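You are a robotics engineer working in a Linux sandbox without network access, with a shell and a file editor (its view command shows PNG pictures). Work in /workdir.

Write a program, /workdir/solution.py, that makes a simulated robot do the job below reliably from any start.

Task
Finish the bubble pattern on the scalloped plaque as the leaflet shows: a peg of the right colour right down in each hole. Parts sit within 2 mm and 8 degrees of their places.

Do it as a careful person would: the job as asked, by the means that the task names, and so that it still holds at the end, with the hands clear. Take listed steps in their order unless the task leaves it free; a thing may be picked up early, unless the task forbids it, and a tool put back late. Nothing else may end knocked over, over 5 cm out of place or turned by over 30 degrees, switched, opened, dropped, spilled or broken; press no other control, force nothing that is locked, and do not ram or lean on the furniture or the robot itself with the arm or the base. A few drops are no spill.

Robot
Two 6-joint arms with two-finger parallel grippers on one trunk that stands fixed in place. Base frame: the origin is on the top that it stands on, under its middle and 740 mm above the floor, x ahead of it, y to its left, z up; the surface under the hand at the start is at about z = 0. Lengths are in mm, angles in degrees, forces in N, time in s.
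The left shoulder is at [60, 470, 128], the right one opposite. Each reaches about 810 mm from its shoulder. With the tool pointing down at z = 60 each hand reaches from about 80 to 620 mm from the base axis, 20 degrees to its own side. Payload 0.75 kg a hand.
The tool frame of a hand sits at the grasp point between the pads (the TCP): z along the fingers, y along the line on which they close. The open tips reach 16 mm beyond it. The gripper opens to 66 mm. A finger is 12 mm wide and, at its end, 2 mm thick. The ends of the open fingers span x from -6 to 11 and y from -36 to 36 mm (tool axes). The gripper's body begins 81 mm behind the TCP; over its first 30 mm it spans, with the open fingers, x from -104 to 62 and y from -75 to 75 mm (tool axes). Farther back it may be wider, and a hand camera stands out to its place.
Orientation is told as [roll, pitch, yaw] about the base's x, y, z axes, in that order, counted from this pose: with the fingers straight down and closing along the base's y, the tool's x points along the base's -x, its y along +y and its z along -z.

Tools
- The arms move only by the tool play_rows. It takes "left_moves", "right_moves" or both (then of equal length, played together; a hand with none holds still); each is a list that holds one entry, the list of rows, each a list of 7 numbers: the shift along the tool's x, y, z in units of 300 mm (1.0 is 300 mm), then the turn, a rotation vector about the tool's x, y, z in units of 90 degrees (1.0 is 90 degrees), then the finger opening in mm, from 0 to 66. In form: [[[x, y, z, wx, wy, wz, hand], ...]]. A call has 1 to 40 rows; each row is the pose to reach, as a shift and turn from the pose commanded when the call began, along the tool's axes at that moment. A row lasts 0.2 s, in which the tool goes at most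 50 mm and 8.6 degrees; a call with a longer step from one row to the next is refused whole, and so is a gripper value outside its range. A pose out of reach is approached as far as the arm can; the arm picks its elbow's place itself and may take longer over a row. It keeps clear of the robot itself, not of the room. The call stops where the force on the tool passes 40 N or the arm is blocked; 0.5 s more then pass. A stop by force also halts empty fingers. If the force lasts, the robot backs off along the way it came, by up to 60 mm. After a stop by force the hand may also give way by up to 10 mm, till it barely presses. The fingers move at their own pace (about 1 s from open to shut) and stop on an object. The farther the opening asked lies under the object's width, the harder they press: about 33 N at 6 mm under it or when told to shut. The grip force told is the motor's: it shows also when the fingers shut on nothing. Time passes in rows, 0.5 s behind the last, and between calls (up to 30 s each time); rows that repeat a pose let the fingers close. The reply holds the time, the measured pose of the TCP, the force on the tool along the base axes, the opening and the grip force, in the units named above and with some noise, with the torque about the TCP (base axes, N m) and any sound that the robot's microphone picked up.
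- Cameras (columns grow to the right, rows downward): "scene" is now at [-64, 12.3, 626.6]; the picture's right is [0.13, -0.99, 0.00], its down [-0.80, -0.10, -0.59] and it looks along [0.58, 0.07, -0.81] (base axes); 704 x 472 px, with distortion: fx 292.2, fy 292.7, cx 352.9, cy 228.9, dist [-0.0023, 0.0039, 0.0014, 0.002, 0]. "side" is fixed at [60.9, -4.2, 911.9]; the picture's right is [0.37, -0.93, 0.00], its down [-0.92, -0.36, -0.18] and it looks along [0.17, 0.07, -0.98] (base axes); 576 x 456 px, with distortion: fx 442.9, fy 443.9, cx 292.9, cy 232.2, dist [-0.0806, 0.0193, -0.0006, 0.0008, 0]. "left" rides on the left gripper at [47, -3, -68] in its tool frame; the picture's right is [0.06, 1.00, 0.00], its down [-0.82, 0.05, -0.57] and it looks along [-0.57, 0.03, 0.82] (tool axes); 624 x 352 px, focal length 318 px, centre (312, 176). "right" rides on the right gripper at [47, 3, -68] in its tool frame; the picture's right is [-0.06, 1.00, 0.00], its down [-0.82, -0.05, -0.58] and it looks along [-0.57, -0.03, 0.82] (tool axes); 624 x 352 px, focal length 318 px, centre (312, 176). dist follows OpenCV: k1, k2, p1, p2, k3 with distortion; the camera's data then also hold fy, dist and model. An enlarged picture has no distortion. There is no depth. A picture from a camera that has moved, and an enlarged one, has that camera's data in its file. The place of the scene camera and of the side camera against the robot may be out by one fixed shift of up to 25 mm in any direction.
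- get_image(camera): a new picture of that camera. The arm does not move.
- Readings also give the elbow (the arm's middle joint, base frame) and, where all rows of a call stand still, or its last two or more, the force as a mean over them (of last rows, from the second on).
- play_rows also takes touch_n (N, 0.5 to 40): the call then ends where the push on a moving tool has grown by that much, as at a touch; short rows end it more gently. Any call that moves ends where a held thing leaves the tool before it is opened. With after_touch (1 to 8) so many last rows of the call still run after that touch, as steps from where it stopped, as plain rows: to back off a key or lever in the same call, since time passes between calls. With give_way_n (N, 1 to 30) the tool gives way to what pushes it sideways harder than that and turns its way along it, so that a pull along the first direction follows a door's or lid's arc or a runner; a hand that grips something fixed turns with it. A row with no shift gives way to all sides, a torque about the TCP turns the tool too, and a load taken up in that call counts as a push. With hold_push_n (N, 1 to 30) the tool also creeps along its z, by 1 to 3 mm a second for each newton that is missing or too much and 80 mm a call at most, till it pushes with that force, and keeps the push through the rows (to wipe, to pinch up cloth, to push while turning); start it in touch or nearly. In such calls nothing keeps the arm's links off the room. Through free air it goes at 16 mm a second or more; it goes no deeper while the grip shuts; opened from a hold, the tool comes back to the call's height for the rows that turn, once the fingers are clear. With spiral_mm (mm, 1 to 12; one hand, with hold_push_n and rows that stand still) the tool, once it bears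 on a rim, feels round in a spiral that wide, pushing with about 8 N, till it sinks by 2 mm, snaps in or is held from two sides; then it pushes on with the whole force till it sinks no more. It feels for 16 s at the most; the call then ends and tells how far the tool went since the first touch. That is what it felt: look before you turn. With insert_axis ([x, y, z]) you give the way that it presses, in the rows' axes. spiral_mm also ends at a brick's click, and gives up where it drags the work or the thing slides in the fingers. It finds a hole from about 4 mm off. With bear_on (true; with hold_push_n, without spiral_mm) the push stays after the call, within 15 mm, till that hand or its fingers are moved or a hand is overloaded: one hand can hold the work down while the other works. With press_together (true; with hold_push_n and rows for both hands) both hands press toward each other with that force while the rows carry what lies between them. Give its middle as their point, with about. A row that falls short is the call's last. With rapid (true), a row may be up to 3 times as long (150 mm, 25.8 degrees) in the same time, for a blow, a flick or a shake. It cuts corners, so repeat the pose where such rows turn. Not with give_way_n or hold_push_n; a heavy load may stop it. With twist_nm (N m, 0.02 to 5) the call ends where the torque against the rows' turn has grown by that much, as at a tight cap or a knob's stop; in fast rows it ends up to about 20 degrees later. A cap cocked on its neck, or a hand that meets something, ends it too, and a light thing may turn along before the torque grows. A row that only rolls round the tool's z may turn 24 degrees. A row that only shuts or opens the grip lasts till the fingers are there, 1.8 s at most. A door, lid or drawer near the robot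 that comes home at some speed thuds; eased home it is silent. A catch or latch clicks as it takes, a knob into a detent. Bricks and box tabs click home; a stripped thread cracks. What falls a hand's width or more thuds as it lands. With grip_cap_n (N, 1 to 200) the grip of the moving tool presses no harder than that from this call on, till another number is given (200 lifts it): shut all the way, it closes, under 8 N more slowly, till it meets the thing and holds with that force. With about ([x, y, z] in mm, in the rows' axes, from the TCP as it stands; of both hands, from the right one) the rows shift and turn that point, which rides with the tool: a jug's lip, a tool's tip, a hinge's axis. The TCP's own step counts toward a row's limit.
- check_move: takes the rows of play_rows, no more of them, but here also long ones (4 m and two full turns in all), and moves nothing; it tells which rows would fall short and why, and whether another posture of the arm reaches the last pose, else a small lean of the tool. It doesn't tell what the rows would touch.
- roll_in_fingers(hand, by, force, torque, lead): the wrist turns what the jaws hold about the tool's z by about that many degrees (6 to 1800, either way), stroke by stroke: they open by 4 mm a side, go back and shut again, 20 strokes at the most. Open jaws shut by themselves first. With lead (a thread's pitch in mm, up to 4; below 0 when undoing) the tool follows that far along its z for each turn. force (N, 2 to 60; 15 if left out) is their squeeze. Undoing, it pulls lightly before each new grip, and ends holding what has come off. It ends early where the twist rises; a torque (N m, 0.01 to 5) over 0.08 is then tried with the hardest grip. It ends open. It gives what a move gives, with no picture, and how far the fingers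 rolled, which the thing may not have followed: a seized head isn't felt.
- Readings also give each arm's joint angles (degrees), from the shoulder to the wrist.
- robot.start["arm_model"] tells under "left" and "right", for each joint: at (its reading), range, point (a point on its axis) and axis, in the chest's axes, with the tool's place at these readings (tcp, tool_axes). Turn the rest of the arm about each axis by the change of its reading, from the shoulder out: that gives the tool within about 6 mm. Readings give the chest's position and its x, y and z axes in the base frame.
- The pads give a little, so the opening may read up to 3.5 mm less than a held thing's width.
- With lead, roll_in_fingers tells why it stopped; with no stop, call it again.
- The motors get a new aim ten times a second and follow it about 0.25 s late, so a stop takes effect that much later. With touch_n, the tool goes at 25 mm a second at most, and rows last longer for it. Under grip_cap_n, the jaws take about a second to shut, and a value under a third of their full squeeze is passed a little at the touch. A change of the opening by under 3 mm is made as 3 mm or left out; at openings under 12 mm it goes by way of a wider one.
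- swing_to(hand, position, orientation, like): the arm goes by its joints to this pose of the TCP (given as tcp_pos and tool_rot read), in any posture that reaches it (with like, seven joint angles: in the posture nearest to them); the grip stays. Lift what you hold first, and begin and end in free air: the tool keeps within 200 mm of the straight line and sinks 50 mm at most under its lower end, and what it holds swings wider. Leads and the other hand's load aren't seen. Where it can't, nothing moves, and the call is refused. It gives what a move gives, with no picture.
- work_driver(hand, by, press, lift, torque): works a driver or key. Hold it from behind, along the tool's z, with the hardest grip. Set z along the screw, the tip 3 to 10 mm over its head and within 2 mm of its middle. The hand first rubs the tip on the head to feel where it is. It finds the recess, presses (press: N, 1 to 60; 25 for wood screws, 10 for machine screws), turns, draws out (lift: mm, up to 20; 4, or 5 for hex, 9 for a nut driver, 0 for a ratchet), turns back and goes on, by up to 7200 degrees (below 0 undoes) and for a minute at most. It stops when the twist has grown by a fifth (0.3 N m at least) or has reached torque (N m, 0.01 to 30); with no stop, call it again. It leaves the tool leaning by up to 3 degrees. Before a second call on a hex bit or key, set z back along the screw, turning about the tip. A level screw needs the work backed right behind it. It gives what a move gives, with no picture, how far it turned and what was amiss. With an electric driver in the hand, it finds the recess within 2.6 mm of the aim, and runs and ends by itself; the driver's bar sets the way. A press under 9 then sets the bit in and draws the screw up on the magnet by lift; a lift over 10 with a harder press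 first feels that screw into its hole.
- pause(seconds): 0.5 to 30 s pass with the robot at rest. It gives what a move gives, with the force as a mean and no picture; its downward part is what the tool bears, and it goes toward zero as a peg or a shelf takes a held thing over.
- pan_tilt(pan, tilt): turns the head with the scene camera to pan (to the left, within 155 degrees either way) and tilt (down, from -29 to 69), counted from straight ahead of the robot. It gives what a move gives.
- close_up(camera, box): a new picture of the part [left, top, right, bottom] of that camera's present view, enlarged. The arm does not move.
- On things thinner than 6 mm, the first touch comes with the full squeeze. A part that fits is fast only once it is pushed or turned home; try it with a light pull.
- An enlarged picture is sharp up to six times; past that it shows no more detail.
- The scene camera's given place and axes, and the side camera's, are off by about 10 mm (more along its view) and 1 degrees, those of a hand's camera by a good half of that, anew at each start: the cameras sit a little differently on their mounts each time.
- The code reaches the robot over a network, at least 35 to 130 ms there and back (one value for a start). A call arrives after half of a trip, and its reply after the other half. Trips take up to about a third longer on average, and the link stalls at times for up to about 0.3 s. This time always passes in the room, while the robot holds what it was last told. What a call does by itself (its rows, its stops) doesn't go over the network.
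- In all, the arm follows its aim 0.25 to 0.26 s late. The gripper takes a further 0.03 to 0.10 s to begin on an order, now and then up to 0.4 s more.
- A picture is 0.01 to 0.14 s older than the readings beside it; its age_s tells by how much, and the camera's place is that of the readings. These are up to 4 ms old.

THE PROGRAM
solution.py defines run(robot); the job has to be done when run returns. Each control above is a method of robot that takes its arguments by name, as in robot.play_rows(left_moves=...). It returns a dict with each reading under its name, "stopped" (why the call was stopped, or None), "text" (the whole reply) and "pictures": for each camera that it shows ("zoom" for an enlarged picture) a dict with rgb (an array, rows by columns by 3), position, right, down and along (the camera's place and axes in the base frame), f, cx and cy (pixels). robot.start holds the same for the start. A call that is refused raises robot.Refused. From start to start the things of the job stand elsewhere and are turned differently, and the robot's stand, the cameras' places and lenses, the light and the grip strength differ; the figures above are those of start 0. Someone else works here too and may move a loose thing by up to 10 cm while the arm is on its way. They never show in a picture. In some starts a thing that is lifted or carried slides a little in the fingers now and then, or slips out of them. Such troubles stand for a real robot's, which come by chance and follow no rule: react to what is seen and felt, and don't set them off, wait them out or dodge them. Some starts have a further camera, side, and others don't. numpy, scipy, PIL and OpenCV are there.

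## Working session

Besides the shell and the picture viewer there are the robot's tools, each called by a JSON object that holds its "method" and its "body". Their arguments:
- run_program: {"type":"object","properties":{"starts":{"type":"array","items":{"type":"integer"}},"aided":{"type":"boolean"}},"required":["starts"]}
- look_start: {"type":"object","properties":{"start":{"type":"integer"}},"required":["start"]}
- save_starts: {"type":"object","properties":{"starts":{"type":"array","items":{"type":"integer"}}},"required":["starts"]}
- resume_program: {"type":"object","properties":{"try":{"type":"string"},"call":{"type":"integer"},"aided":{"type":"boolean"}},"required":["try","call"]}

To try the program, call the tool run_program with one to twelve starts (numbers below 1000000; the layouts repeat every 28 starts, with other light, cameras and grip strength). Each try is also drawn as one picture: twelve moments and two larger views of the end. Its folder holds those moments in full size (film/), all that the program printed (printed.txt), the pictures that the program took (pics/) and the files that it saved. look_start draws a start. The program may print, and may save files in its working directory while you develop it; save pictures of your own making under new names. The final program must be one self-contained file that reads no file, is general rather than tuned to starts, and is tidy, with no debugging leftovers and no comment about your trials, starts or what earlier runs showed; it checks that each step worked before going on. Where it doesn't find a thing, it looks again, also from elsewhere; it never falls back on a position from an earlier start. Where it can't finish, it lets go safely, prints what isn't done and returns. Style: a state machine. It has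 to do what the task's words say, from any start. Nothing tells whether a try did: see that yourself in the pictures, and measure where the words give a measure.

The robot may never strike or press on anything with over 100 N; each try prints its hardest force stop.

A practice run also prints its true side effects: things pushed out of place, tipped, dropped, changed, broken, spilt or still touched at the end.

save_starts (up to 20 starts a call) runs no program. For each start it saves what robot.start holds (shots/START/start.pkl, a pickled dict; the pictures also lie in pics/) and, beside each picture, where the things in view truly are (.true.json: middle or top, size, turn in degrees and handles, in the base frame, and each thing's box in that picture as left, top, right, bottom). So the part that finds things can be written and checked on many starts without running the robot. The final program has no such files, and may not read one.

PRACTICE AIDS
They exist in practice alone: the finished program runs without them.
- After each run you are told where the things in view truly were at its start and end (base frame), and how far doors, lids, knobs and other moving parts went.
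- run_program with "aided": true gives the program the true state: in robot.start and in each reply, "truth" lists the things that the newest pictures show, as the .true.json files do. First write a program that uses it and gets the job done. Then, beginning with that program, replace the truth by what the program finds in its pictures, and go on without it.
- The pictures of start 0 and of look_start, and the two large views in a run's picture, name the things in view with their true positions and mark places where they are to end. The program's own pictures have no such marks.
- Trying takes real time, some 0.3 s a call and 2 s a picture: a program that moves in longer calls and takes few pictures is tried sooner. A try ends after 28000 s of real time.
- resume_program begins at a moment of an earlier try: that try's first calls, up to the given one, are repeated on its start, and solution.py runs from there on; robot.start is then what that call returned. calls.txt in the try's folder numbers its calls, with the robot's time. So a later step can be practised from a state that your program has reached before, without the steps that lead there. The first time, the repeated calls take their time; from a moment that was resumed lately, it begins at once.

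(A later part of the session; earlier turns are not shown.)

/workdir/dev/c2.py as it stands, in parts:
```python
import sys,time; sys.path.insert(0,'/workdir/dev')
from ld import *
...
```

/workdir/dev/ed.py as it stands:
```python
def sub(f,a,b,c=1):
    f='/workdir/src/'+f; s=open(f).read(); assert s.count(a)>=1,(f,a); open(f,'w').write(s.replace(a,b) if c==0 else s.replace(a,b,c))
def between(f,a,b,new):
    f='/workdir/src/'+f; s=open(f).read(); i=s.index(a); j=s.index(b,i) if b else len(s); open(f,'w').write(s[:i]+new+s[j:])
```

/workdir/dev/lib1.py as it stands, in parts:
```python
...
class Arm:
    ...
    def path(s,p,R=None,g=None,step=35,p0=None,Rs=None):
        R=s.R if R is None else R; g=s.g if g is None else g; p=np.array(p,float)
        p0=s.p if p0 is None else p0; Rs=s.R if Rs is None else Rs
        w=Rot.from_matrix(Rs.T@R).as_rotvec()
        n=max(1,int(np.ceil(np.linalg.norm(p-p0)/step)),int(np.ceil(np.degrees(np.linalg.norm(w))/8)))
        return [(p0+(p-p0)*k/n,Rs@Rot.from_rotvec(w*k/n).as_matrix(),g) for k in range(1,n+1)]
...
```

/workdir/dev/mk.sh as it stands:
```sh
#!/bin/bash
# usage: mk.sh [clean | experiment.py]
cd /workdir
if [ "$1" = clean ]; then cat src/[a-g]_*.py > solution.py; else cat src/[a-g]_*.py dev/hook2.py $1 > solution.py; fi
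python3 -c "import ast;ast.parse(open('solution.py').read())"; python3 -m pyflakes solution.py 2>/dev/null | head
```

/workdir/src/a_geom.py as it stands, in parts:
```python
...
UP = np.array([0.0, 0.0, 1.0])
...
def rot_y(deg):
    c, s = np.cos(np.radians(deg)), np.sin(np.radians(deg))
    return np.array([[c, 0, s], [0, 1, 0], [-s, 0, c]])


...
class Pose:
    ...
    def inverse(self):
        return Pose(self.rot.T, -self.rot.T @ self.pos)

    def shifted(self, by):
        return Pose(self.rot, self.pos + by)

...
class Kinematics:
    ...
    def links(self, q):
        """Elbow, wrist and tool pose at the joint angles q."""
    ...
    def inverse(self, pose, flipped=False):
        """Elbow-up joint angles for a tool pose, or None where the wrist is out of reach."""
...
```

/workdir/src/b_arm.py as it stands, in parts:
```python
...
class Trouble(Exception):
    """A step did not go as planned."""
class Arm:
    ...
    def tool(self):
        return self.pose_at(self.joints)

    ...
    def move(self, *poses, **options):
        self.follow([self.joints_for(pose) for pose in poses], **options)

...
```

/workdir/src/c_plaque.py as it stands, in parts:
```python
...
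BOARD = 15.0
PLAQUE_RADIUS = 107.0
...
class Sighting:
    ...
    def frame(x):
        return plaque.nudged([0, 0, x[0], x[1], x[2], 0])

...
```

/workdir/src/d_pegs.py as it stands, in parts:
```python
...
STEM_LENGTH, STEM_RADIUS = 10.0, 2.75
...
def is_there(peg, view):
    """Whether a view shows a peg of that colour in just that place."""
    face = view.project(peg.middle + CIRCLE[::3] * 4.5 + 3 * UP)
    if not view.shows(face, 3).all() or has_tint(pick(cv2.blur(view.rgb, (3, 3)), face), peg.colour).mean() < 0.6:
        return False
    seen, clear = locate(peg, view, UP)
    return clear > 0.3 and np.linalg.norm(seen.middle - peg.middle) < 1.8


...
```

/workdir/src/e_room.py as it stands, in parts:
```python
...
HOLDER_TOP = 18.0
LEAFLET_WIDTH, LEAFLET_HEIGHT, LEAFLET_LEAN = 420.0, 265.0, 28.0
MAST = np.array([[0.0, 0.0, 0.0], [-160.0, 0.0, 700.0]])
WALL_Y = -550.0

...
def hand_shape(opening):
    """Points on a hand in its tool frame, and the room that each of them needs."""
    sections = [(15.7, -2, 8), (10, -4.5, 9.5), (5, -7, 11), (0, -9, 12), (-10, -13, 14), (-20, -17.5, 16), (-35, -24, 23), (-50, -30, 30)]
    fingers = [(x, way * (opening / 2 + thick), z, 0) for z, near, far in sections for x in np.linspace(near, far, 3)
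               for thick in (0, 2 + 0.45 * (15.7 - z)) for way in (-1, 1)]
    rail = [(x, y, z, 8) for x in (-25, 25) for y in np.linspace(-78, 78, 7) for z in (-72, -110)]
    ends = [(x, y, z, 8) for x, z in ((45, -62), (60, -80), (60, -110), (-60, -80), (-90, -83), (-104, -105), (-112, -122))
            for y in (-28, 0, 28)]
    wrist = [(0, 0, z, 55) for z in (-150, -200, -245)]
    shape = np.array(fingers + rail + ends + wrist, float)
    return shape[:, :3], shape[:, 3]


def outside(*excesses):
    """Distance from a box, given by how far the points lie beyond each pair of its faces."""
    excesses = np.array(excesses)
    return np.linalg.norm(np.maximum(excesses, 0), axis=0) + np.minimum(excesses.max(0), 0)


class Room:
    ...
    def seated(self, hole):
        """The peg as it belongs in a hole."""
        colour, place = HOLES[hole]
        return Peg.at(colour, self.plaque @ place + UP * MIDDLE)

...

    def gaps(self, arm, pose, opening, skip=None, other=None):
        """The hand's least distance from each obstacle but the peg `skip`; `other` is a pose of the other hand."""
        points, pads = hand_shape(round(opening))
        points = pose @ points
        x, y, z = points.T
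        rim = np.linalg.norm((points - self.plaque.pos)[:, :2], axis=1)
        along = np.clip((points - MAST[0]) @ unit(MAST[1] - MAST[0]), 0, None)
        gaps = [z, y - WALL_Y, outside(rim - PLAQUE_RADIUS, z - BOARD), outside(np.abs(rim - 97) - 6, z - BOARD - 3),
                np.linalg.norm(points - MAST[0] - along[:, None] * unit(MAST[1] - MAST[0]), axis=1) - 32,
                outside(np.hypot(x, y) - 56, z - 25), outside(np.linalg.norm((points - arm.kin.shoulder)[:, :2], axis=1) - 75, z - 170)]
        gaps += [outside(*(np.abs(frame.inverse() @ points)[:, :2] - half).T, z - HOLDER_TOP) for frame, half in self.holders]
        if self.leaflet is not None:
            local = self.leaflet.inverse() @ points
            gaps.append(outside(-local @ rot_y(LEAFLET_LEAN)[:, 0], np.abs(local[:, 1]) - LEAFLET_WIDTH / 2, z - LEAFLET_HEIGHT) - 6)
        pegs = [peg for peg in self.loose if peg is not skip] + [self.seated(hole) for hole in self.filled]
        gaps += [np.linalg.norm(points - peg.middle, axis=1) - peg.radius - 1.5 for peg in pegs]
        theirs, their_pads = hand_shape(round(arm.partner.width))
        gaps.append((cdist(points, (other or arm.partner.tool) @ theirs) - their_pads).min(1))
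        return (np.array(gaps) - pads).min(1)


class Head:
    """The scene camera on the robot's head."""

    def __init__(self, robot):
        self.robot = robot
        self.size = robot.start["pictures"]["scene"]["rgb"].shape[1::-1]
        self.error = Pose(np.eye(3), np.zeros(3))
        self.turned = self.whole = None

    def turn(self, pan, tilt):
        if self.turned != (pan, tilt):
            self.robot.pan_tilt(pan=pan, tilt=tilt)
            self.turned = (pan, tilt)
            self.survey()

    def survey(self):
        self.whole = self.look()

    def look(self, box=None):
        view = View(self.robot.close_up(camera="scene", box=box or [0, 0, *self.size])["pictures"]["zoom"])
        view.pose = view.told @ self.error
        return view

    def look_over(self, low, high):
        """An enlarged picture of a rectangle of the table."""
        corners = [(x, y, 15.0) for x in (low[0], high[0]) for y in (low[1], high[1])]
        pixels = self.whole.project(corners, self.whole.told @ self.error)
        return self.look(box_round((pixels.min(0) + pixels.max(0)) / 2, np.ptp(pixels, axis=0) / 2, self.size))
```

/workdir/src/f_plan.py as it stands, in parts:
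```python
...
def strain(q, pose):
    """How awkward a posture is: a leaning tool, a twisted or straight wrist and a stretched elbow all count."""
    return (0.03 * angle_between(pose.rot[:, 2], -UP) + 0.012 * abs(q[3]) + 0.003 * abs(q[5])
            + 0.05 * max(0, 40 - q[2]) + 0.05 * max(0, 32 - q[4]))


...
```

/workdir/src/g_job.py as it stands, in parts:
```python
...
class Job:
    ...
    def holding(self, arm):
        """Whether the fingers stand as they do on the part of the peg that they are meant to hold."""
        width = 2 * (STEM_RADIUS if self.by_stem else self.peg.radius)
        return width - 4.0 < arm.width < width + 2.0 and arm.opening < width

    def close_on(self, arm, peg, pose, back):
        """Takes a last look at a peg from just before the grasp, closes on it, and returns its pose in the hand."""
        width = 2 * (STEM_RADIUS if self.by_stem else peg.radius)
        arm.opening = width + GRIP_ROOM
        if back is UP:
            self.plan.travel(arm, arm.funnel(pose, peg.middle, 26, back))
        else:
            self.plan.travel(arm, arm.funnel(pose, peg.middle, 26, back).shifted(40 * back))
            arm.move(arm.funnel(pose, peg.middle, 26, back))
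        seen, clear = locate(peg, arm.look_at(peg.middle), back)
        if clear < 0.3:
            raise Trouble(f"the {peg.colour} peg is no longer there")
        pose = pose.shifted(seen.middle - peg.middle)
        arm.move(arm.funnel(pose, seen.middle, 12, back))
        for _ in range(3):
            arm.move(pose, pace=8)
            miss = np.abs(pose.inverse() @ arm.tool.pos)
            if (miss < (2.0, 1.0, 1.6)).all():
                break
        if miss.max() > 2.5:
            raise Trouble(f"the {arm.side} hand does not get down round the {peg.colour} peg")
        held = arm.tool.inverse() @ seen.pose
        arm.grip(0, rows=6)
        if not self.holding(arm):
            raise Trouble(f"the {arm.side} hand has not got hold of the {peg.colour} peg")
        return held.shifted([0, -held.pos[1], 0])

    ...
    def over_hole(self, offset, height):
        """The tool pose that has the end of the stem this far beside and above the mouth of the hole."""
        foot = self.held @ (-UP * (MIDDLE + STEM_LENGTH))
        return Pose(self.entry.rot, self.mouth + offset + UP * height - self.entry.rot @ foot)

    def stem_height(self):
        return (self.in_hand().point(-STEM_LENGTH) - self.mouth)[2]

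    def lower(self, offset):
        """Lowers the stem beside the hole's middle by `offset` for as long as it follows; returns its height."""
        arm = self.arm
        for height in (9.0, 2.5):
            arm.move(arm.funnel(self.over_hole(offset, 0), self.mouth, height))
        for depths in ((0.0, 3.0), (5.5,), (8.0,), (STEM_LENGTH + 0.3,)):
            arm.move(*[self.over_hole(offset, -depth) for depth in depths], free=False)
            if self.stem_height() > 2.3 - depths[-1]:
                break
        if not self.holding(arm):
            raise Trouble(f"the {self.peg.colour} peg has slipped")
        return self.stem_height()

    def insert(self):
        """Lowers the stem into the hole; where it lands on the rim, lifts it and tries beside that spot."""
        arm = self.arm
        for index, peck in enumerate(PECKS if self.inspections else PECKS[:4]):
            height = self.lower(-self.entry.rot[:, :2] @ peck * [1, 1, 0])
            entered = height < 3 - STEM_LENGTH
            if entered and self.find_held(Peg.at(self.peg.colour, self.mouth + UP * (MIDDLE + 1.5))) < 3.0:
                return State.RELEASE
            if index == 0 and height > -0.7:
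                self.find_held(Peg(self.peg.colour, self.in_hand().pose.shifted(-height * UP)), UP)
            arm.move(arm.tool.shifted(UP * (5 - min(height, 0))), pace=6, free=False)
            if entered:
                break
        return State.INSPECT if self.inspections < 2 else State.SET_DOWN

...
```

```bash
cd /workdir; cat > /tmp/e.py <<'E'
import sys; sys.path.insert(0,'/workdir/dev')
from ed import *
sub('d_pegs.py','return clear > 0.3 and','return clear > 0.15 and')
sub('f_plan.py','+ 0.05 * max(0, 40 - q[2]) +','+ 0.05 * max(0, 55 - q[2]) + 0.1 * max(0, 40 - q[2]) +')
sub('e_room.py','MAST = np.array([[0.0, 0.0, 0.0], [-160.0, 0.0, 700.0]])\n','MAST_FOOT, MAST_LEAN = np.array([0.0, 0.0, 30.0]), -20.0\n')
sub('e_room.py','wrist = [(0, 0, z, 55) for z in (-150, -200, -245)]','wrist = [(0, 0, z, 45) for z in (-150, -185, -220)]')
sub('e_room.py','''def outside(*excesses):''','''def arm_shape(arm, pose, opening):
    """Points on a hand and then on its forearm, and the room that each of them needs."""
    points, pads = hand_shape(round(opening))
    q = arm.kin.inverse(pose)
    forearm = np.zeros((0, 3)) if q is None else np.linspace(*arm.kin.links(q)[:2], 8)
    return np.vstack([pose @ points, forearm]), np.r_[pads, np.full(len(forearm), 35.0)]


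def outside(*excesses):''')
between('e_room.py','    def gaps(self, arm','class Head:','''    def gaps(self, arm, pose, opening, skip=None, other=None):
        """The hand's least distance from each obstacle but the peg `skip`; `other` is a pose of the other hand."""
        points, pads = hand_shape(round(opening))
        points = pose @ points
        z, rim = points[:, 2], np.linalg.norm((points - self.plaque.pos)[:, :2], axis=1)
        gaps = [z, points[:, 1] - WALL_Y, outside(rim - PLAQUE_RADIUS, z - BOARD), outside(np.abs(rim - 97) - 6, z - BOARD - 3),
                outside(np.linalg.norm((points - arm.kin.shoulder)[:, :2], axis=1) - 75, z - 170)]
        gaps += [outside(*(np.abs(frame.inverse() @ points)[:, :2] - half).T, z - HOLDER_TOP) for frame, half in self.holders]
        if self.leaflet is not None:
            local = self.leaflet.inverse() @ points
            face = -local @ rot_y(LEAFLET_LEAN)[:, 0]
            gaps.append(outside(face, np.abs(local[:, 1]) - LEAFLET_WIDTH / 2, z - LEAFLET_HEIGHT) - 6)
        pegs = [peg for peg in self.loose if peg is not skip] + [self.seated(hole) for hole in self.filled]
        gaps += [np.linalg.norm(points - peg.middle, axis=1) - peg.radius - 1.5 for peg in pegs]
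        return np.r_[(np.array(gaps) - pads).min(1), self.robot_gaps(arm, pose, opening, other or arm.partner.tool)]

    @staticmethod
    def robot_gaps(arm, pose, opening, other):
        """The least distances of a hand and its forearm from the mast, the mast's foot and the other arm."""
        points, pads = arm_shape(arm, pose, opening)
        theirs, their_pads = arm_shape(arm.partner, other, arm.partner.width)
        mast = (points - MAST_FOOT - [30, 0, 0]) @ rot_y(MAST_LEAN)
        gaps = [np.linalg.norm(mast[:, :2], axis=1) - 30, np.linalg.norm(points - MAST_FOOT, axis=1) - 66,
                (cdist(points, theirs) - their_pads).min(1)]
        return (np.array(gaps) - pads).min(1)


''')
between('g_job.py','        for depths in ((0.0, 3.0)','        if not self.holding(arm):\n            raise Trouble(f"the {self.peg.colour} peg has slipped")\n        return self.stem_height()','''        arm.move(self.over_hole(offset, 0), self.over_hole(offset, -3.0), free=False)
        depth = 3.0
        while self.stem_height() < 2.3 - depth and depth < STEM_LENGTH:
            depth += 2.45
            arm.move(arm.tool.shifted(-UP * max(depth + self.stem_height(), 0.5)), free=False)
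''')
sub('g_job.py','UP * (5 - min(height, 0))','UP * (9 - min(height, 0))')
E
python3 /tmp/e.py; sed -n '/def lower/,/def release/p' src/g_job.py; python3 dev/c2.py 12 6 9 23 2 0 13 27 3 21 22 14
```

```text
    def lower(self, offset):
        """Lowers the stem beside the hole's middle by `offset` for as long as it follows; returns its height."""
        arm = self.arm
        for height in (9.0, 2.5):
            arm.move(arm.funnel(self.over_hole(offset, 0), self.mouth, height))
        arm.move(self.over_hole(offset, 0), self.over_hole(offset, -3.0), free=False)
        depth = 3.0
        while self.stem_height() < 2.3 - depth and depth < STEM_LENGTH:
            depth += 2.45
            arm.move(arm.tool.shifted(-UP * max(depth + self.stem_height(), 0.5)), free=False)
        if not self.holding(arm):
            raise Trouble(f"the {self.peg.colour} peg has slipped")
        return self.stem_height()

    def insert(self):
        """Lowers the stem into the hole; where it lands on the rim, lifts it and tries beside that spot."""
        arm = self.arm
        for index, peck in enumerate(PECKS if self.inspections else PECKS[:4]):
            height = self.lower(-self.entry.rot[:, :2] @ peck * [1, 1, 0])
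            entered = height < 3 - STEM_LENGTH
            if entered and self.find_held(Peg.at(self.peg.colour, self.mouth + UP * (MIDDLE + 1.5))) < 3.0:
                return State.RELEASE
            if index == 0 and height > -0.7:
                self.find_held(Peg(self.peg.colour, self.in_hand().pose.shifted(-height * UP)), UP)
            arm.move(arm.tool.shifted(UP * (9 - min(height, 0))), pace=6, free=False)
            if entered:
                break
        return State.INSPECT if self.inspections < 2 else State.SET_DOWN

    def release(self):
12
   blue[  -6. -337.] c2.6 lean40 q[118.   9. 134.  -1.  78.  -1.] -> [ 70.  47.  61. -22. 105. -34.]  0.2s
   red[ 182. -252.] c0.5 lean12 q[ 61.   2. 129.   0.  61.   1.] -> [66. 31. 82.  1. 79.  6.]  0.1s
   green[ 77. -15.] c0.8 lean12 q[82. 28. 90. 13. 64. 76.] -> [70. 24. 94. -1. 74. -5.]  0.4s
   green[ 141. -204.] c0.6 lean12 q[ 73.   6. 123.  -0.  63.  -1.] -> [73. 32. 79. -0. 80. -2.]  0.2s
6
   blue[ 16. 150.] c1.8 lean12 q[ 97.  -1. 132.   3.  37. -10.] -> [73. 49. 50.  0. 70. -2.]  0.3s
   blue[104. 104.] c1.9 lean12 q[ 82.   6. 122.   3.  40.  -9.] -> [73. 47. 52. -9. 72. 45.]  0.2s
   red[ 228. -302.] c2.0 lean12 q[ 45.  -0. 131.   0.  61.  -0.] -> [ 66.  16. 106.   1.  69.   5.]  0.2s
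   red[ 220. -366.] c2.4 lean12 q[ 27.  -9. 142.   6.  58.  23.] -> [70. 22. 98. -1. 73. -4.]  0.2s
   green[ 157. -355.] c2.8 lean31 q[ 48.   0. 137.   1.  73.   2.] -> [74. 30. 90. -0. 92. -1.]  0.1s
   pink[ 193. -329.] c1.6 lean22 q[ 46.  -0. 134.   0.  68.   1.] -> [77. 24. 96.  6. 81. 15.]  0.2s
9
23
2
   blue[  52. -191.] c1.6 lean12 q[ 91.   8. 123.   0.  62.   1.] -> [ 63.  45.  57.  12.  75. 105.]  0.3s
0
   blue[  97. -141.] c1.9 lean12 q[ 83.   2. 131.   3.  36.  -9.] -> [61. 53. 42. -0. 74.  1.]  0.3s
   red[ 280. -173.] c3.3 lean12 q[ 53.   7. 122.   2.  39.  -9.] -> [63. 43. 59. -1. 65.  3.]  0.4s
   green[ 357. -110.] c2.5 lean12 q[51. 22. 99. -2. 48.  7.] -> [67. 44. 59. -2. 66.  8.]  0.5s
   pink[252. -57.] STEM c-0.2 d30 q[64. 27. 90. -1. 63. 71.] meet 5.9 [300.   0. 170.] [-0.47  0.81  0.34] q[38. 29. 94. 86. 78. 58.] take 2.2 lean31 [64.  9. 96. -4. 36.  6.] 1.4s
13
   blue[ 198. -230.] c2.6 lean22 q[ 60.  14. 116.   0.  72.   0.] -> [  59.   50.   50.  -17.   65. -131.]  0.2s
   red[330. -73.] c1.0 lean12 q[55. 25. 96.  1. 48. -5.] -> [55. 46. 55.  1. 67. -5.]  0.2s
   red[ 234. -173.] c1.7 lean12 q[ 60.   3. 128.   0.  38.  -1.] -> [59. 52. 44.  0. 73. -1.]  0.2s
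   green[228. 206.] c7.3 lean40 q[ 87.   6. 151. -94.  46. 131.] -> [ 64.  42.  72. -32.  91. -49.]  0.3s
   green[ 321. -125.] c1.8 lean12 q[ 52.  16. 107.   2.  44.  -9.] -> [63. 51. 44. -1. 72.  3.]  0.2s
27
   blue[  98. -210.] c0.6 lean12 q[ 81.   5. 127.   1.  60.   5.] -> [63. 38. 69.  1. 85.  3.]  0.2s
   blue[196. 157.] c1.6 lean12 q[ 67.   2. 128.  -2.  38.   9.] -> [69. 47. 52. -2. 69.  9.]  0.2s
   red[ 218. -268.] c0.6 lean12 q[ 51.   3. 127.   1.  62.   5.] -> [66. 33. 78.  1. 81.  6.]  0.1s
   green[ 174. -222.] c0.4 lean12 q[ 65.   5. 124.   1.  63.   4.] -> [70. 26. 90. -1. 76. -5.]  0.1s
   green[ 353. -242.] STEM c-0.8 d70 q[ 40.  15. 111.   0.  54. -68.] meet 3.7 [300.   0. 170.] [-0.38  0.66  0.64] q[42. 24. 89. 65. 69. 75.] take 2.2 lean12 [64. 10. 95. -4. 38.  6.] 1.3s
3
   blue[ 123. -280.] c1.2 lean22 q[ 73.   2. 133.  -1.  67.  -2.] -> [ 67.  37.  74.  -8.  90. -21.]  0.2s
   red[ 218. -268.] c0.6 lean12 q[ 51.   3. 127.   1.  62.   5.] -> [71. 33. 78. -1. 81. -4.]  0.1s
   green[ 174. -222.] c0.4 lean12 q[ 65.   5. 124.   1.  63.   4.] -> [74. 28. 88. -0. 77. -1.]  0.2s
   pink[ 224. -161.] STEM c-0.2 d30 q[ 61.  10. 117.  -1.  53.  74.] meet 5.8 [300.   0. 170.] [0.   0.77 0.64] q[ 44.  28. 116. 126.  80.  40.] take 2.2 lean12 [ 55.  13.  90.  28.  48. -49.] 1.2s
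21
   blue[  87. -272.] STEM c0.2 d60 q[ 80.   8. 128.   3.  76.  17.] meet 4.1 [300.  -0. 170.] [0.5  0.87 0.  ] q[64. 11. 90. -2. 49.  5.] take 3.8 lean12 [40. 26. 96. 87. 73. 44.] 1.4s
   red[ 117. -201.] c1.6 lean12 q[ 78.   6. 123.   1.  63.   2.] -> [ 75.  45.  57. -12.  78. -88.]  0.2s
22
   blue[346. 149.] c2.2 lean22 q[ 49.  12. 117.  -3.  29.   6.] -> [57. 48. 52.  1. 58. -4.]  0.2s
14
   blue[206. 160.] c2.1 lean12 q[ 65.   2. 128.  -2.  38.   7.] -> [ 66.  51.  45. -10.  77.  52.]  0.4s
   blue[ 176. -401.] c0.5 lean12 q[ 19. -20. 154.   8.  56.  29.] -> [57. 35. 75. -1. 82. -3.]  0.2s
   blue[304. 149.] c3.4 lean22 q[ 51.   8. 123.   7.  28. -15.] -> [67. 55. 40. -3. 64.  7.]  0.1s
   red[345. 165.] c1.3 lean12 q[ 47.  14. 111.  -1.  43.   3.] -> [68. 43. 60. -2. 65.  9.]  0.3s
   green[ 223. -280.] c0.1 lean12 q[ 49.   2. 129.   1.  61.   3.] -> [61. 22. 97.  0. 73.  1.]  0.1s
```

```bash
cd /workdir; dev/mk.sh
```

```text
(no output)
```

{"method": "run_program", "body": {"starts": [3,14,20,19,28,41,49,6], "aided": true}}

```text
start 3: the program ran to its end; ended at 701 s after 388 calls; force stops 0; side effects: none; picture: runs/024_start3/film.png
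truly, at the start (base frame, mm): scalloped plaque middle [206.0, -28.0, 9.0], turned -104.0 degrees; blue bubble peg middle [170.0, 222.0, 20.0], turned -84.0 degrees; blue bubble peg middle [123.0, -280.0, 12.0], turned 26.0 degrees; blue bubble peg middle [262.0, 186.0, 20.0], turned -84.0 degrees; red bubble peg middle [213.0, 227.0, 19.0], turned -84.0 degrees; red bubble peg middle [262.0, -222.0, 19.0], turned -90.0 degrees; red bubble peg middle [306.0, 191.0, 19.0], turned -84.0 degrees; red bubble peg middle [218.0, -268.0, 19.0], turned -90.0 degrees; green bubble peg middle [218.0, 181.0, 20.0], turned -84.0 degrees; green bubble peg middle [174.0, -222.0, 20.0], turned -90.0 degrees; green bubble peg middle [306.0, -222.0, 20.0], turned -90.0 degrees; pink bubble peg middle [301.0, 236.0, 21.0], turned -84.0 degrees; pink bubble peg middle [225.0, -161.0, 13.0], turned -64.0 degrees; pink bubble peg middle [257.0, 232.0, 21.0], turned -84.0 degrees; plaque leaflet middle [471.0, -97.0, 133.0], turned -87.0 degrees; yellow bubble peg middle [262.0, -268.0, 20.0], turned -90.0 degrees
truly, at the end (base frame, mm): scalloped plaque middle [206.0, -28.0, 9.0], turned -104.0 degrees; blue bubble peg middle [279.0, -21.0, 17.0], turned -27.0 degrees; blue bubble peg middle [255.0, -84.0, 17.0], turned 12.0 degrees; blue bubble peg middle [251.0, -46.0, 17.0], turned -107.0 degrees; red bubble peg middle [257.0, 9.0, 16.0], turned -84.0 degrees; red bubble peg middle [212.0, -50.0, 16.0], turned -65.0 degrees; red bubble peg middle [227.0, -14.0, 16.0], turned -112.0 degrees; red bubble peg middle [217.0, -89.0, 16.0], turned -77.0 degrees; green bubble peg middle [215.0, 24.0, 17.0], turned -97.0 degrees; green bubble peg middle [176.0, -70.0, 17.0], turned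 -87.0 degrees; green bubble peg middle [184.0, -19.0, 17.0], turned -69.0 degrees; pink bubble peg middle [138.0, -53.0, 18.0], turned -173.0 degrees; pink bubble peg middle [171.0, 34.0, 18.0], turned 169.0 degrees; pink bubble peg middle [148.0, -7.0, 18.0], turned -113.0 degrees; yellow bubble peg middle [262.0, -268.0, 20.0], turned -90.0 degrees; drop holder middle [240.0, -245.0, 9.0], turned -90.0 degrees
698 Done: every hole has its peg.
pecks 13 inspect 1 cpu 39 pics 133

start 14: the program ran to its end; ended at 1027 s after 565 calls; force stops 0; side effects: none; picture: runs/024_start14/film.png
truly, at the start (base frame, mm): scalloped plaque middle [266.0, -86.0, 9.0], turned -89.0 degrees; blue bubble peg middle [206.0, 160.0, 20.0], turned -69.0 degrees; blue bubble peg middle [176.0, -401.0, 12.0], turned -65.0 degrees; blue bubble peg middle [304.0, 149.0, 20.0], turned -69.0 degrees; red bubble peg middle [247.0, 176.0, 19.0], turned -69.0 degrees; red bubble peg middle [311.0, -276.0, 19.0], turned -87.0 degrees; red bubble peg middle [345.0, 165.0, 19.0], turned -69.0 degrees; red bubble peg middle [270.0, -324.0, 19.0], turned -87.0 degrees; green bubble peg middle [258.0, 53.0, 12.0], turned 83.0 degrees; green bubble peg middle [223.0, -280.0, 20.0], turned -87.0 degrees; green bubble peg middle [355.0, -274.0, 20.0], turned -87.0 degrees; pink bubble peg middle [329.0, 208.0, 21.0], turned -69.0 degrees; pink bubble peg middle [265.0, -222.0, 13.0], turned 1.0 degrees; pink bubble peg middle [288.0, 192.0, 21.0], turned -69.0 degrees; yellow bubble peg middle [313.0, -322.0, 20.0], turned -87.0 degrees; yellow bubble peg middle [222.0, 117.0, 20.0], turned -69.0 degrees
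truly, at the end (base frame, mm): scalloped plaque middle [195.0, -93.0, 9.0], turned -88.0 degrees; blue bubble peg middle [263.0, -66.0, 17.0], turned -159.0 degrees; blue bubble peg middle [176.0, -401.0, 12.0], turned -65.0 degrees; blue bubble peg middle [242.0, -98.0, 17.0], turned -90.0 degrees; red bubble peg middle [234.0, -43.0, 16.0], turned -81.0 degrees; red bubble peg middle [207.0, -113.0, 16.0], turned -62.0 degrees; red bubble peg middle [211.0, -74.0, 16.0], turned -99.0 degrees; red bubble peg middle [221.0, -148.0, 16.0], turned -59.0 degrees; green bubble peg middle [178.0, -142.0, 17.0], turned -125.0 degrees; green bubble peg middle [170.0, -90.0, 17.0], turned -59.0 degrees; green bubble peg middle [189.0, -40.0, 17.0], turned -50.0 degrees; pink bubble peg middle [133.0, -89.0, 18.0], turned -115.0 degrees; pink bubble peg middle [136.0, -136.0, 18.0], turned 11.0 degrees; pink bubble peg middle [144.0, -42.0, 18.0], turned -98.0 degrees; yellow bubble peg middle [313.0, -322.0, 20.0], turned -87.0 degrees; drop holder middle [290.0, -300.0, 9.0], turned -87.0 degrees
87 CALIBRATE: the plaque was moved
272 MEASURE: the right arm was stopped on its way
276 SURVEY: it found no way there; nothing moved
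305 PICK: the right arm was stopped on its way
382 MEASURE: the right arm was stopped on its way
432 PICK: the right arm was stopped on its way
695 SET_DOWN: the green peg was put down
1025 Not done: 1 blue hole(s) without a peg.
pecks 13 inspect 2 cpu 72 pics 222

start 20: the program ran to its end; ended at 793 s after 463 calls; force stops 0; side effects: none; picture: runs/024_start20/film.png
truly, at the start (base frame, mm): scalloped plaque middle [270.0, -42.0, 9.0], turned -87.0 degrees; blue bubble peg middle [300.0, 252.0, 20.0], turned -116.0 degrees; blue bubble peg middle [156.0, -389.0, 12.0], turned -117.0 degrees; blue bubble peg middle [359.0, 172.0, 20.0], turned -116.0 degrees; red bubble peg middle [340.0, 232.0, 19.0], turned -116.0 degrees; red bubble peg middle [411.0, -72.0, 11.0], turned -37.0 degrees; red bubble peg middle [398.0, 152.0, 19.0], turned -116.0 degrees; red bubble peg middle [273.0, -294.0, 19.0], turned -88.0 degrees; green bubble peg middle [214.0, 119.0, 12.0], turned 106.0 degrees; green bubble peg middle [228.0, -249.0, 20.0], turned -88.0 degrees; green bubble peg middle [360.0, -245.0, 20.0], turned -88.0 degrees; pink bubble peg middle [419.0, 194.0, 21.0], turned -116.0 degrees; pink bubble peg middle [173.0, -187.0, 13.0], turned -106.0 degrees; pink bubble peg middle [379.0, 213.0, 21.0], turned -116.0 degrees; yellow bubble peg middle [317.0, -292.0, 20.0], turned -88.0 degrees; drop holder middle [295.0, -270.0, 9.0], turned -88.0 degrees
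truly, at the end (base frame, mm): scalloped plaque middle [270.0, -42.0, 9.0], turned -87.0 degrees; blue bubble peg middle [317.0, -46.0, 17.0], turned -60.0 degrees; blue bubble peg middle [156.0, -389.0, 12.0], turned -117.0 degrees; blue bubble peg middle [338.0, -14.0, 17.0], turned -74.0 degrees; red bubble peg middle [307.0, 9.0, 16.0], turned -139.0 degrees; red bubble peg middle [282.0, -61.0, 16.0], turned -114.0 degrees; red bubble peg middle [286.0, -22.0, 16.0], turned -131.0 degrees; red bubble peg middle [297.0, -97.0, 16.0], turned -62.0 degrees; green bubble peg middle [262.0, 11.0, 17.0], turned 106.0 degrees; green bubble peg middle [253.0, -92.0, 17.0], turned -68.0 degrees; green bubble peg middle [245.0, -39.0, 17.0], turned -69.0 degrees; pink bubble peg middle [207.0, -38.0, 18.0], turned -169.0 degrees; pink bubble peg middle [212.0, -85.0, 18.0], turned -112.0 degrees; pink bubble peg middle [218.0, 7.0, 18.0], turned -154.0 degrees; yellow bubble peg middle [317.0, -292.0, 20.0], turned -88.0 degrees; drop holder middle [295.0, -270.0, 9.0], turned -88.0 degrees
186 MEASURE: the right arm was stopped on its way
205 MEASURE: the right arm was stopped on its way
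209 SURVEY: it found no way there; nothing moved
288 MEASURE: the right arm was stopped on its way
292 SURVEY: it found no way there; nothing moved
312 MEASURE: the right arm was stopped on its way
790 Not done: 1 blue hole(s) without a peg.
pecks 12 inspect 1 cpu 49 pics 180

start 19: the program ran to its end; ended at 654 s after 371 calls; force stops 0; side effects: none; picture: runs/024_start19/film.png
truly, at the start (base frame, mm): scalloped plaque middle [253.0, -35.0, 9.0], turned 157.0 degrees; blue bubble peg middle [160.0, 223.0, 20.0], turned -90.0 degrees; blue bubble peg middle [174.0, -319.0, 20.0], turned -77.0 degrees; blue bubble peg middle [248.0, 178.0, 20.0], turned -90.0 degrees; red bubble peg middle [204.0, 224.0, 19.0], turned -90.0 degrees; red bubble peg middle [249.0, -255.0, 19.0], turned -77.0 degrees; red bubble peg middle [292.0, 178.0, 19.0], turned -90.0 degrees; red bubble peg middle [217.0, -309.0, 19.0], turned -77.0 degrees; green bubble peg middle [204.0, 178.0, 20.0], turned -90.0 degrees; green bubble peg middle [163.0, -274.0, 20.0], turned -77.0 degrees; green bubble peg middle [292.0, -245.0, 20.0], turned -77.0 degrees; pink bubble peg middle [292.0, 224.0, 21.0], turned -90.0 degrees; pink bubble peg middle [206.0, -265.0, 21.0], turned -77.0 degrees; pink bubble peg middle [248.0, 224.0, 21.0], turned -90.0 degrees; plaque leaflet middle [560.0, 32.0, 133.0], turned -88.0 degrees; yellow bubble peg middle [260.0, -299.0, 20.0], turned -77.0 degrees
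truly, at the end (base frame, mm): scalloped plaque middle [253.0, -35.0, 9.0], turned 156.0 degrees; blue bubble peg middle [189.0, -74.0, 17.0], turned -157.0 degrees; blue bubble peg middle [248.0, -109.0, 17.0], turned -70.0 degrees; blue bubble peg middle [227.0, -75.0, 17.0], turned -112.0 degrees; red bubble peg middle [191.0, -36.0, 16.0], turned -108.0 degrees; red bubble peg middle [262.0, -58.0, 16.0], turned -63.0 degrees; red bubble peg middle [230.0, -38.0, 16.0], turned -119.0 degrees; red bubble peg middle [281.0, -92.0, 16.0], turned -56.0 degrees; green bubble peg middle [215.0, 2.0, 17.0], turned -102.0 degrees; green bubble peg middle [303.0, -52.0, 17.0], turned -94.0 degrees; green bubble peg middle [266.0, -15.0, 17.0], turned -45.0 degrees; pink bubble peg middle [283.0, 19.0, 18.0], turned -109.0 degrees; pink bubble peg middle [320.0, -11.0, 18.0], turned -126.0 degrees; pink bubble peg middle [239.0, 37.0, 18.0], turned -104.0 degrees; yellow bubble peg middle [260.0, -300.0, 20.0], turned -77.0 degrees; drop holder middle [233.0, -282.0, 9.0], turned -77.0 degrees
651 Done: every hole has its peg.
pecks 13 inspect 0 cpu 31 pics 126

start 28: the program ran to its end; ended at 1223 s after 622 calls; force stops 0; side effects: none; picture: runs/024_start28/film.png
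truly, at the start (base frame, mm): scalloped plaque middle [313.0, 66.0, 9.0], turned -82.0 degrees; blue bubble peg middle [236.0, 277.0, 20.0], turned -70.0 degrees; blue bubble peg middle [97.0, -141.0, 12.0], turned -123.0 degrees; blue bubble peg middle [334.0, 263.0, 20.0], turned -70.0 degrees; red bubble peg middle [277.0, 292.0, 19.0], turned -70.0 degrees; red bubble peg middle [314.0, -119.0, 19.0], turned -78.0 degrees; red bubble peg middle [375.0, 278.0, 19.0], turned -70.0 degrees; red bubble peg middle [280.0, -173.0, 19.0], turned -78.0 degrees; green bubble peg middle [293.0, 249.0, 20.0], turned -70.0 degrees; green bubble peg middle [228.0, -137.0, 20.0], turned -78.0 degrees; green bubble peg middle [357.0, -110.0, 20.0], turned -78.0 degrees; pink bubble peg middle [360.0, 322.0, 21.0], turned -70.0 degrees; pink bubble peg middle [253.0, -57.0, 13.0], turned -62.0 degrees; pink bubble peg middle [319.0, 307.0, 21.0], turned -70.0 degrees; yellow bubble peg middle [323.0, -164.0, 20.0], turned -78.0 degrees; drop holder middle [297.0, -146.0, 9.0], turned -78.0 degrees
truly, at the end (base frame, mm): scalloped plaque middle [313.0, 66.0, 9.0], turned -82.0 degrees; blue bubble peg middle [361.0, 66.0, 17.0], turned -89.0 degrees; blue bubble peg middle [379.0, 33.0, 17.0], turned 162.0 degrees; blue bubble peg middle [378.0, 100.0, 17.0], turned -38.0 degrees; red bubble peg middle [327.0, 87.0, 16.0], turned -91.0 degrees; red bubble peg middle [327.0, 48.0, 16.0], turned -67.0 degrees; red bubble peg middle [346.0, 120.0, 16.0], turned -88.0 degrees; red bubble peg middle [346.0, 14.0, 16.0], turned -71.0 degrees; green bubble peg middle [300.0, 118.0, 17.0], turned -90.0 degrees; green bubble peg middle [301.0, 15.0, 17.0], turned -78.0 degrees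; green bubble peg middle [289.0, 66.0, 17.0], turned -73.0 degrees; pink bubble peg middle [360.0, 321.0, 21.0], turned -71.0 degrees; pink bubble peg middle [325.0, -375.0, 13.0], turned -123.0 degrees; pink bubble peg middle [318.0, 307.0, 21.0], turned -71.0 degrees; drop holder middle [305.0, 278.0, 9.0], turned -71.0 degrees; yellow bubble peg middle [251.0, 234.0, 20.0], turned -71.0 degrees
214 AIM: the plaque is not where it was
236 AIM: the plaque is not where it was
584 HAND_OVER: the left hand does not see the peg that is offered
596 SET_DOWN: the pink peg was put down
644 HAND_OVER: the left hand does not see the peg that is offered
657 SET_DOWN: the pink peg was put down
702 HAND_OVER: the left hand does not see the peg that is offered
714 SET_DOWN: the pink peg was put down
760 HAND_OVER: the left hand does not see the peg that is offered
772 SET_DOWN: the pink peg was put down
824 HAND_OVER: the left hand does not see the peg that is offered
843 SET_DOWN: the pink peg was put down
890 HAND_OVER: the left hand does not see the peg that is offered
904 SET_DOWN: the pink peg was put down
952 HAND_OVER: the left hand does not see the peg that is offered
965 SET_DOWN: the pink peg was put down
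1012 HAND_OVER: the left hand does not see the peg that is offered
1026 SET_DOWN: the pink peg was put down
1079 HAND_OVER: the left hand does not see the peg that is offered
1098 SET_DOWN: the pink peg was put down
1145 HAND_OVER: the left hand does not see the peg that is offered
1159 SET_DOWN: the pink peg was put down
1206 HAND_OVER: the left hand does not see the peg that is offered
1218 SET_DOWN: the pink peg was put down
1223 Not done: 3 pink hole(s) without a peg.
pecks 10 inspect 0 cpu 119 pics 245

start 41: the program ran to its end; ended at 755 s after 394 calls; force stops 0; side effects: none; picture: runs/024_start41/film.png
truly, at the start (base frame, mm): scalloped plaque middle [365.0, 72.0, 9.0], turned -85.0 degrees; blue bubble peg middle [216.0, 332.0, 20.0], turned -99.0 degrees; blue bubble peg middle [198.0, -230.0, 12.0], turned 83.0 degrees; blue bubble peg middle [296.0, 273.0, 20.0], turned -99.0 degrees; red bubble peg middle [259.0, 325.0, 19.0], turned -99.0 degrees; red bubble peg middle [330.0, -73.0, 11.0], turned -179.0 degrees; red bubble peg middle [339.0, 267.0, 19.0], turned -99.0 degrees; red bubble peg middle [234.0, -173.0, 19.0], turned -89.0 degrees; green bubble peg middle [231.0, 204.0, 9.0], turned 169.0 degrees; green bubble peg middle [189.0, -128.0, 20.0], turned -89.0 degrees; green bubble peg middle [321.0, -125.0, 20.0], turned -89.0 degrees; pink bubble peg middle [346.0, 312.0, 21.0], turned -99.0 degrees; pink bubble peg middle [233.0, -127.0, 21.0], turned -89.0 degrees; pink bubble peg middle [303.0, 319.0, 21.0], turned -99.0 degrees; yellow bubble peg middle [278.0, -172.0, 20.0], turned -89.0 degrees; drop holder middle [255.0, -150.0, 9.0], turned -89.0 degrees
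truly, at the end (base frame, mm): scalloped plaque middle [365.0, 72.0, 9.0], turned -85.0 degrees; blue bubble peg middle [432.0, 102.0, 17.0], turned -59.0 degrees; blue bubble peg middle [429.0, 34.0, 17.0], turned -150.0 degrees; blue bubble peg middle [412.0, 69.0, 17.0], turned -103.0 degrees; red bubble peg middle [401.0, 123.0, 16.0], turned -104.0 degrees; red bubble peg middle [378.0, 53.0, 16.0], turned -179.0 degrees; red bubble peg middle [381.0, 91.0, 16.0], turned -107.0 degrees; red bubble peg middle [394.0, 18.0, 16.0], turned -82.0 degrees; green bubble peg middle [350.0, 22.0, 17.0], turned 47.0 degrees; green bubble peg middle [341.0, 74.0, 17.0], turned -106.0 degrees; green bubble peg middle [356.0, 125.0, 17.0], turned 110.0 degrees; pink bubble peg middle [303.0, 74.0, 18.0], turned -135.0 degrees; pink bubble peg middle [309.0, 27.0, 18.0], turned -85.0 degrees; pink bubble peg middle [312.0, 120.0, 18.0], turned -123.0 degrees; drop holder middle [277.0, 299.0, 9.0], turned -99.0 degrees; yellow bubble peg middle [209.0, 286.0, 20.0], turned -99.0 degrees
307 RELEASE: the red peg is not right down in its hole
751 Done: every hole has its peg.
pecks 13 inspect 1 cpu 42 pics 140

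start 49: the program ran to its end; ended at 758 s after 388 calls; force stops 0; side effects: none; picture: runs/024_start49/film.png
truly, at the start (base frame, mm): scalloped plaque middle [234.0, 64.0, 9.0], turned -83.0 degrees; blue bubble peg middle [266.0, 311.0, 20.0], turned -103.0 degrees; blue bubble peg middle [86.0, -273.0, 12.0], turned -103.0 degrees; blue bubble peg middle [342.0, 246.0, 20.0], turned -103.0 degrees; red bubble peg middle [309.0, 301.0, 19.0], turned -103.0 degrees; red bubble peg middle [139.0, -142.0, 19.0], turned -67.0 degrees; red bubble peg middle [385.0, 236.0, 19.0], turned -103.0 degrees; red bubble peg middle [117.0, -201.0, 19.0], turned -67.0 degrees; green bubble peg middle [299.0, 256.0, 20.0], turned -103.0 degrees; green bubble peg middle [58.0, -177.0, 20.0], turned -67.0 degrees; green bubble peg middle [179.0, -124.0, 20.0], turned -67.0 degrees; pink bubble peg middle [395.0, 281.0, 21.0], turned -103.0 degrees; pink bubble peg middle [98.0, -159.0, 21.0], turned -67.0 degrees; pink bubble peg middle [352.0, 291.0, 21.0], turned -103.0 degrees; plaque leaflet middle [487.0, -38.0, 133.0], turned -90.0 degrees; drop holder middle [326.0, 274.0, 9.0], turned -103.0 degrees
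truly, at the end (base frame, mm): scalloped plaque middle [234.0, 64.0, 9.0], turned -83.0 degrees; blue bubble peg middle [282.0, 63.0, 17.0], turned -130.0 degrees; blue bubble peg middle [300.0, 28.0, 17.0], turned -149.0 degrees; blue bubble peg middle [300.0, 96.0, 17.0], turned -62.0 degrees; red bubble peg middle [249.0, 84.0, 16.0], turned -125.0 degrees; red bubble peg middle [248.0, 45.0, 16.0], turned -62.0 degrees; red bubble peg middle [269.0, 117.0, 16.0], turned -164.0 degrees; red bubble peg middle [265.0, 11.0, 16.0], turned -23.0 degrees; green bubble peg middle [224.0, 116.0, 17.0], turned -124.0 degrees; green bubble peg middle [221.0, 13.0, 17.0], turned -81.0 degrees; green bubble peg middle [210.0, 65.0, 17.0], turned -68.0 degrees; pink bubble peg middle [180.0, 110.0, 18.0], turned -139.0 degrees; pink bubble peg middle [179.0, 17.0, 18.0], turned -81.0 degrees; pink bubble peg middle [172.0, 63.0, 18.0], turned -153.0 degrees; drop holder middle [325.0, 274.0, 9.0], turned -103.0 degrees; yellow bubble peg middle [255.0, 267.0, 20.0], turned -103.0 degrees
754 Done: every hole has its peg.
pecks 13 inspect 1 cpu 37 pics 132

start 6: the program ran to its end; ended at 662 s after 373 calls; force stops 0; side effects: none; picture: runs/024_start6/film.png
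truly, at the start (base frame, mm): scalloped plaque middle [186.0, -91.0, 9.0], turned -103.0 degrees; blue bubble peg middle [16.0, 150.0, 20.0], turned -90.0 degrees; blue bubble peg middle [-40.0, -176.0, 12.0], turned 175.0 degrees; blue bubble peg middle [104.0, 104.0, 20.0], turned -90.0 degrees; red bubble peg middle [60.0, 150.0, 19.0], turned -90.0 degrees; red bubble peg middle [228.0, -302.0, 19.0], turned -53.0 degrees; red bubble peg middle [148.0, 105.0, 19.0], turned -90.0 degrees; red bubble peg middle [220.0, -366.0, 19.0], turned -53.0 degrees; green bubble peg middle [60.0, 104.0, 20.0], turned -90.0 degrees; green bubble peg middle [157.0, -355.0, 20.0], turned -53.0 degrees; green bubble peg middle [263.0, -276.0, 20.0], turned -53.0 degrees; pink bubble peg middle [148.0, 151.0, 21.0], turned -90.0 degrees; pink bubble peg middle [193.0, -329.0, 21.0], turned -53.0 degrees; pink bubble peg middle [104.0, 150.0, 21.0], turned -90.0 degrees; yellow bubble peg middle [255.0, -339.0, 20.0], turned -53.0 degrees; drop holder middle [224.0, -334.0, 9.0], turned -53.0 degrees
truly, at the end (base frame, mm): scalloped plaque middle [186.0, -91.0, 9.0], turned -103.0 degrees; blue bubble peg middle [230.0, -108.0, 17.0], turned -64.0 degrees; blue bubble peg middle [236.0, -146.0, 17.0], turned -178.0 degrees; blue bubble peg middle [259.0, -82.0, 17.0], turned -49.0 degrees; red bubble peg middle [207.0, -77.0, 16.0], turned -76.0 degrees; red bubble peg middle [193.0, -112.0, 16.0], turned -40.0 degrees; red bubble peg middle [236.0, -52.0, 16.0], turned -84.0 degrees; red bubble peg middle [198.0, -151.0, 16.0], turned 1.0 degrees; green bubble peg middle [193.0, -38.0, 17.0], turned -86.0 degrees; green bubble peg middle [157.0, -134.0, 17.0], turned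 -26.0 degrees; green bubble peg middle [163.0, -82.0, 17.0], turned -19.0 degrees; pink bubble peg middle [127.0, -71.0, 18.0], turned -107.0 degrees; pink bubble peg middle [118.0, -118.0, 18.0], turned -21.0 degrees; pink bubble peg middle [150.0, -30.0, 18.0], turned -80.0 degrees; yellow bubble peg middle [256.0, -339.0, 20.0], turned -53.0 degrees; drop holder middle [225.0, -333.0, 9.0], turned -53.0 degrees
659 Done: every hole has its peg.
pecks 13 inspect 0 cpu 32 pics 126
```

```bash
cd /workdir; ls runs | tail -9; grep -n -B6 -A2 "STOP\|TEXT" runs/024_start20/trace.txt | cut -c1-260 | head -120; cat dev/p4.py
```

```text
023_start1
024_start14
024_start19
024_start20
024_start28
024_start3
024_start41
024_start49
024_start6
51-     move 89 z 16.5 miss [-0.2 -0.1  1.2] F [-2.8  7.2  2.7] w 19.2
52-   locate 29 shift [-0.6  0.6 -0.3] clear 0.75 [true [317.0, -46.0, 20.0] tilt 1]
53-RELEASE call 91 t 169 left held [ 4.1 -0.6 12.7] [  0.   -0.  -57.3] hole 1
54-   locate 30 shift [-0.3  0.2  0. ] clear 0.69 [true [317.0, -46.0, 17.0] tilt 0]
55-CHOOSE call 94 t 173 left
56-MEASURE call 95 t 181 right blue [ 149.3 -393.3   13. ]
57:   TEXT 95 right hand out of reach, approached as far as the arm can: row 23 (row 23: the arm would meet the robot's body; short by 4.0 mm and 2.0 degrees)
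58-!! MEASURE: the right arm was stopped on its way
59-RECOVER call 96 t 186 right
60-SURVEY call 98 t 190 right
61-   plaque 31 confirm 60 spots (60, 21, array([264.9, -44.5,  15. ]), 0.0)
62-   filled [1, 2] loose [('bl', 149, -393, 13), ('pi', 167, -189, 13), ('gr', 217, -250, 23), ('gr', 211, 117, 13), ('ye', 308, -294, 23), ('re', 265, -296, 23), ('gr', 351, -247, 23), ('re', 407, -77, 13), ('re', 335, 227, 23), ('ye', 276, 206, 23), ('re', 
63-CHOOSE call 109 t 197 right
64-MEASURE call 109 t 197 right blue [ 149.3 -393.3   13. ]
65:   TEXT 109 right hand out of reach, approached as far as the arm can: row 23 (row 23: the arm would meet the robot's body; short by 4.0 mm and 2.0 degrees)
66-!! MEASURE: the right arm was stopped on its way
67-RECOVER call 110 t 205 right
--
76-   filled [1, 2] loose [('bl', 148, -392, 13), ('pi', 167, -189, 13), ('gr', 217, -250, 23), ('gr', 211, 117, 13), ('ye', 308, -294, 23), ('re', 265, -296, 23), ('gr', 351, -247, 23), ('re', 407, -77, 13), ('re', 335, 227, 23), ('ye', 276, 206, 23), ('re', 
77-CHOOSE call 142 t 228 right
78-SEARCH call 142 t 228 right
79-   filled [1, 2] loose [('bl', 148, -392, 13), ('pi', 167, -189, 13), ('gr', 217, -250, 23), ('gr', 211, 117, 13), ('ye', 308, -294, 23), ('re', 265, -296, 23), ('gr', 351, -247, 23), ('re', 407, -77, 13), ('re', 335, 227, 23), ('ye', 276, 206, 23), ('re', 
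80-CHOOSE call 166 t 283 right
81-MEASURE call 166 t 283 right blue [ 147.8 -391.8   13. ]
82:   TEXT 166 right hand out of reach, approached as far as the arm can: row 24 (row 24: the arm would meet the robot's body; short by 4.0 mm and 1.0 degrees)
83-!! MEASURE: the right arm was stopped on its way
84-RECOVER call 167 t 288 right
--
87-RECOVER call 170 t 292 right
88-SURVEY call 172 t 295 right
89-   plaque 37 confirm 63 spots (63, 21, array([264.9, -44.6,  14.9]), 0.0)
90-   filled [1, 2] loose [('bl', 149, -393, 13), ('pi', 167, -189, 13), ('gr', 217, -250, 23), ('gr', 211, 117, 13), ('ye', 308, -294, 23), ('re', 265, -296, 23), ('gr', 351, -248, 23), ('re', 407, -77, 13), ('re', 335, 227, 23), ('ye', 276, 206, 23), ('re', 
91-CHOOSE call 185 t 304 right
92-MEASURE call 185 t 304 right blue [ 149.3 -393.3   13. ]
93:   TEXT 185 right hand out of reach, approached as far as the arm can: row 24 (row 24: the arm would meet the robot's body; short by 4.0 mm and 2.0 degrees)
94-!! MEASURE: the right arm was stopped on its way
95-RECOVER call 186 t 312 right
import sys; sys.path.insert(0,'/workdir/dev')
from ld import *
D=load(sys.argv[1])
class Rb: start=D['start']
A={s:S.Arm(Rb,s) for s in('left','right')}
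for i,d in enumerate(D['log']):
    if d['call']=='swing_to':
        a=A[d['args']['hand']]; a.aim=S.Pose(S.Rotation.from_euler('xyz',d['args']['orientation'],degrees=True).as_matrix()@S.TOOL_DOWN,d['args']['position'])
    elif d['call']=='play_rows':
        s='left' if 'left_moves' in d['args'] else 'right'; a=A[s]; R=np.array(d['args'][s+'_moves'][0]); P=[a.aim@S.Pose(S.rot_vec(r[3:6]*90),r[:3]*300) for r in R]; a.aim=P[-1]
        if 'out of reach' in d['text'] or d['stopped']:
            print(i,d['text'][:900])
            for k,p in enumerate(P):
                q=a.kin.inverse(p); e,w,t=a.kin.links(q); print(k+1,q.round(),'tcp',t.pos.round(),'wrist',w.round(),'elbow',e.round(),'toolx',t.rot[:,0])
    if 't' in d:
        for x in A.values(): x.read(d)
        if d['call']=='play_rows' and ('out of reach' in d['text'] or d['stopped']):
            a.aim=a.kin.forward(a.joints)
            for x in A.values(): e,w,t=x.kin.links(x.joints); print('  end',x.side,x.joints.round(),'tcp',t.pos.round(),'wrist',w.round(),'elbow',e.round(),'toolx',t.rot[:,0])
```

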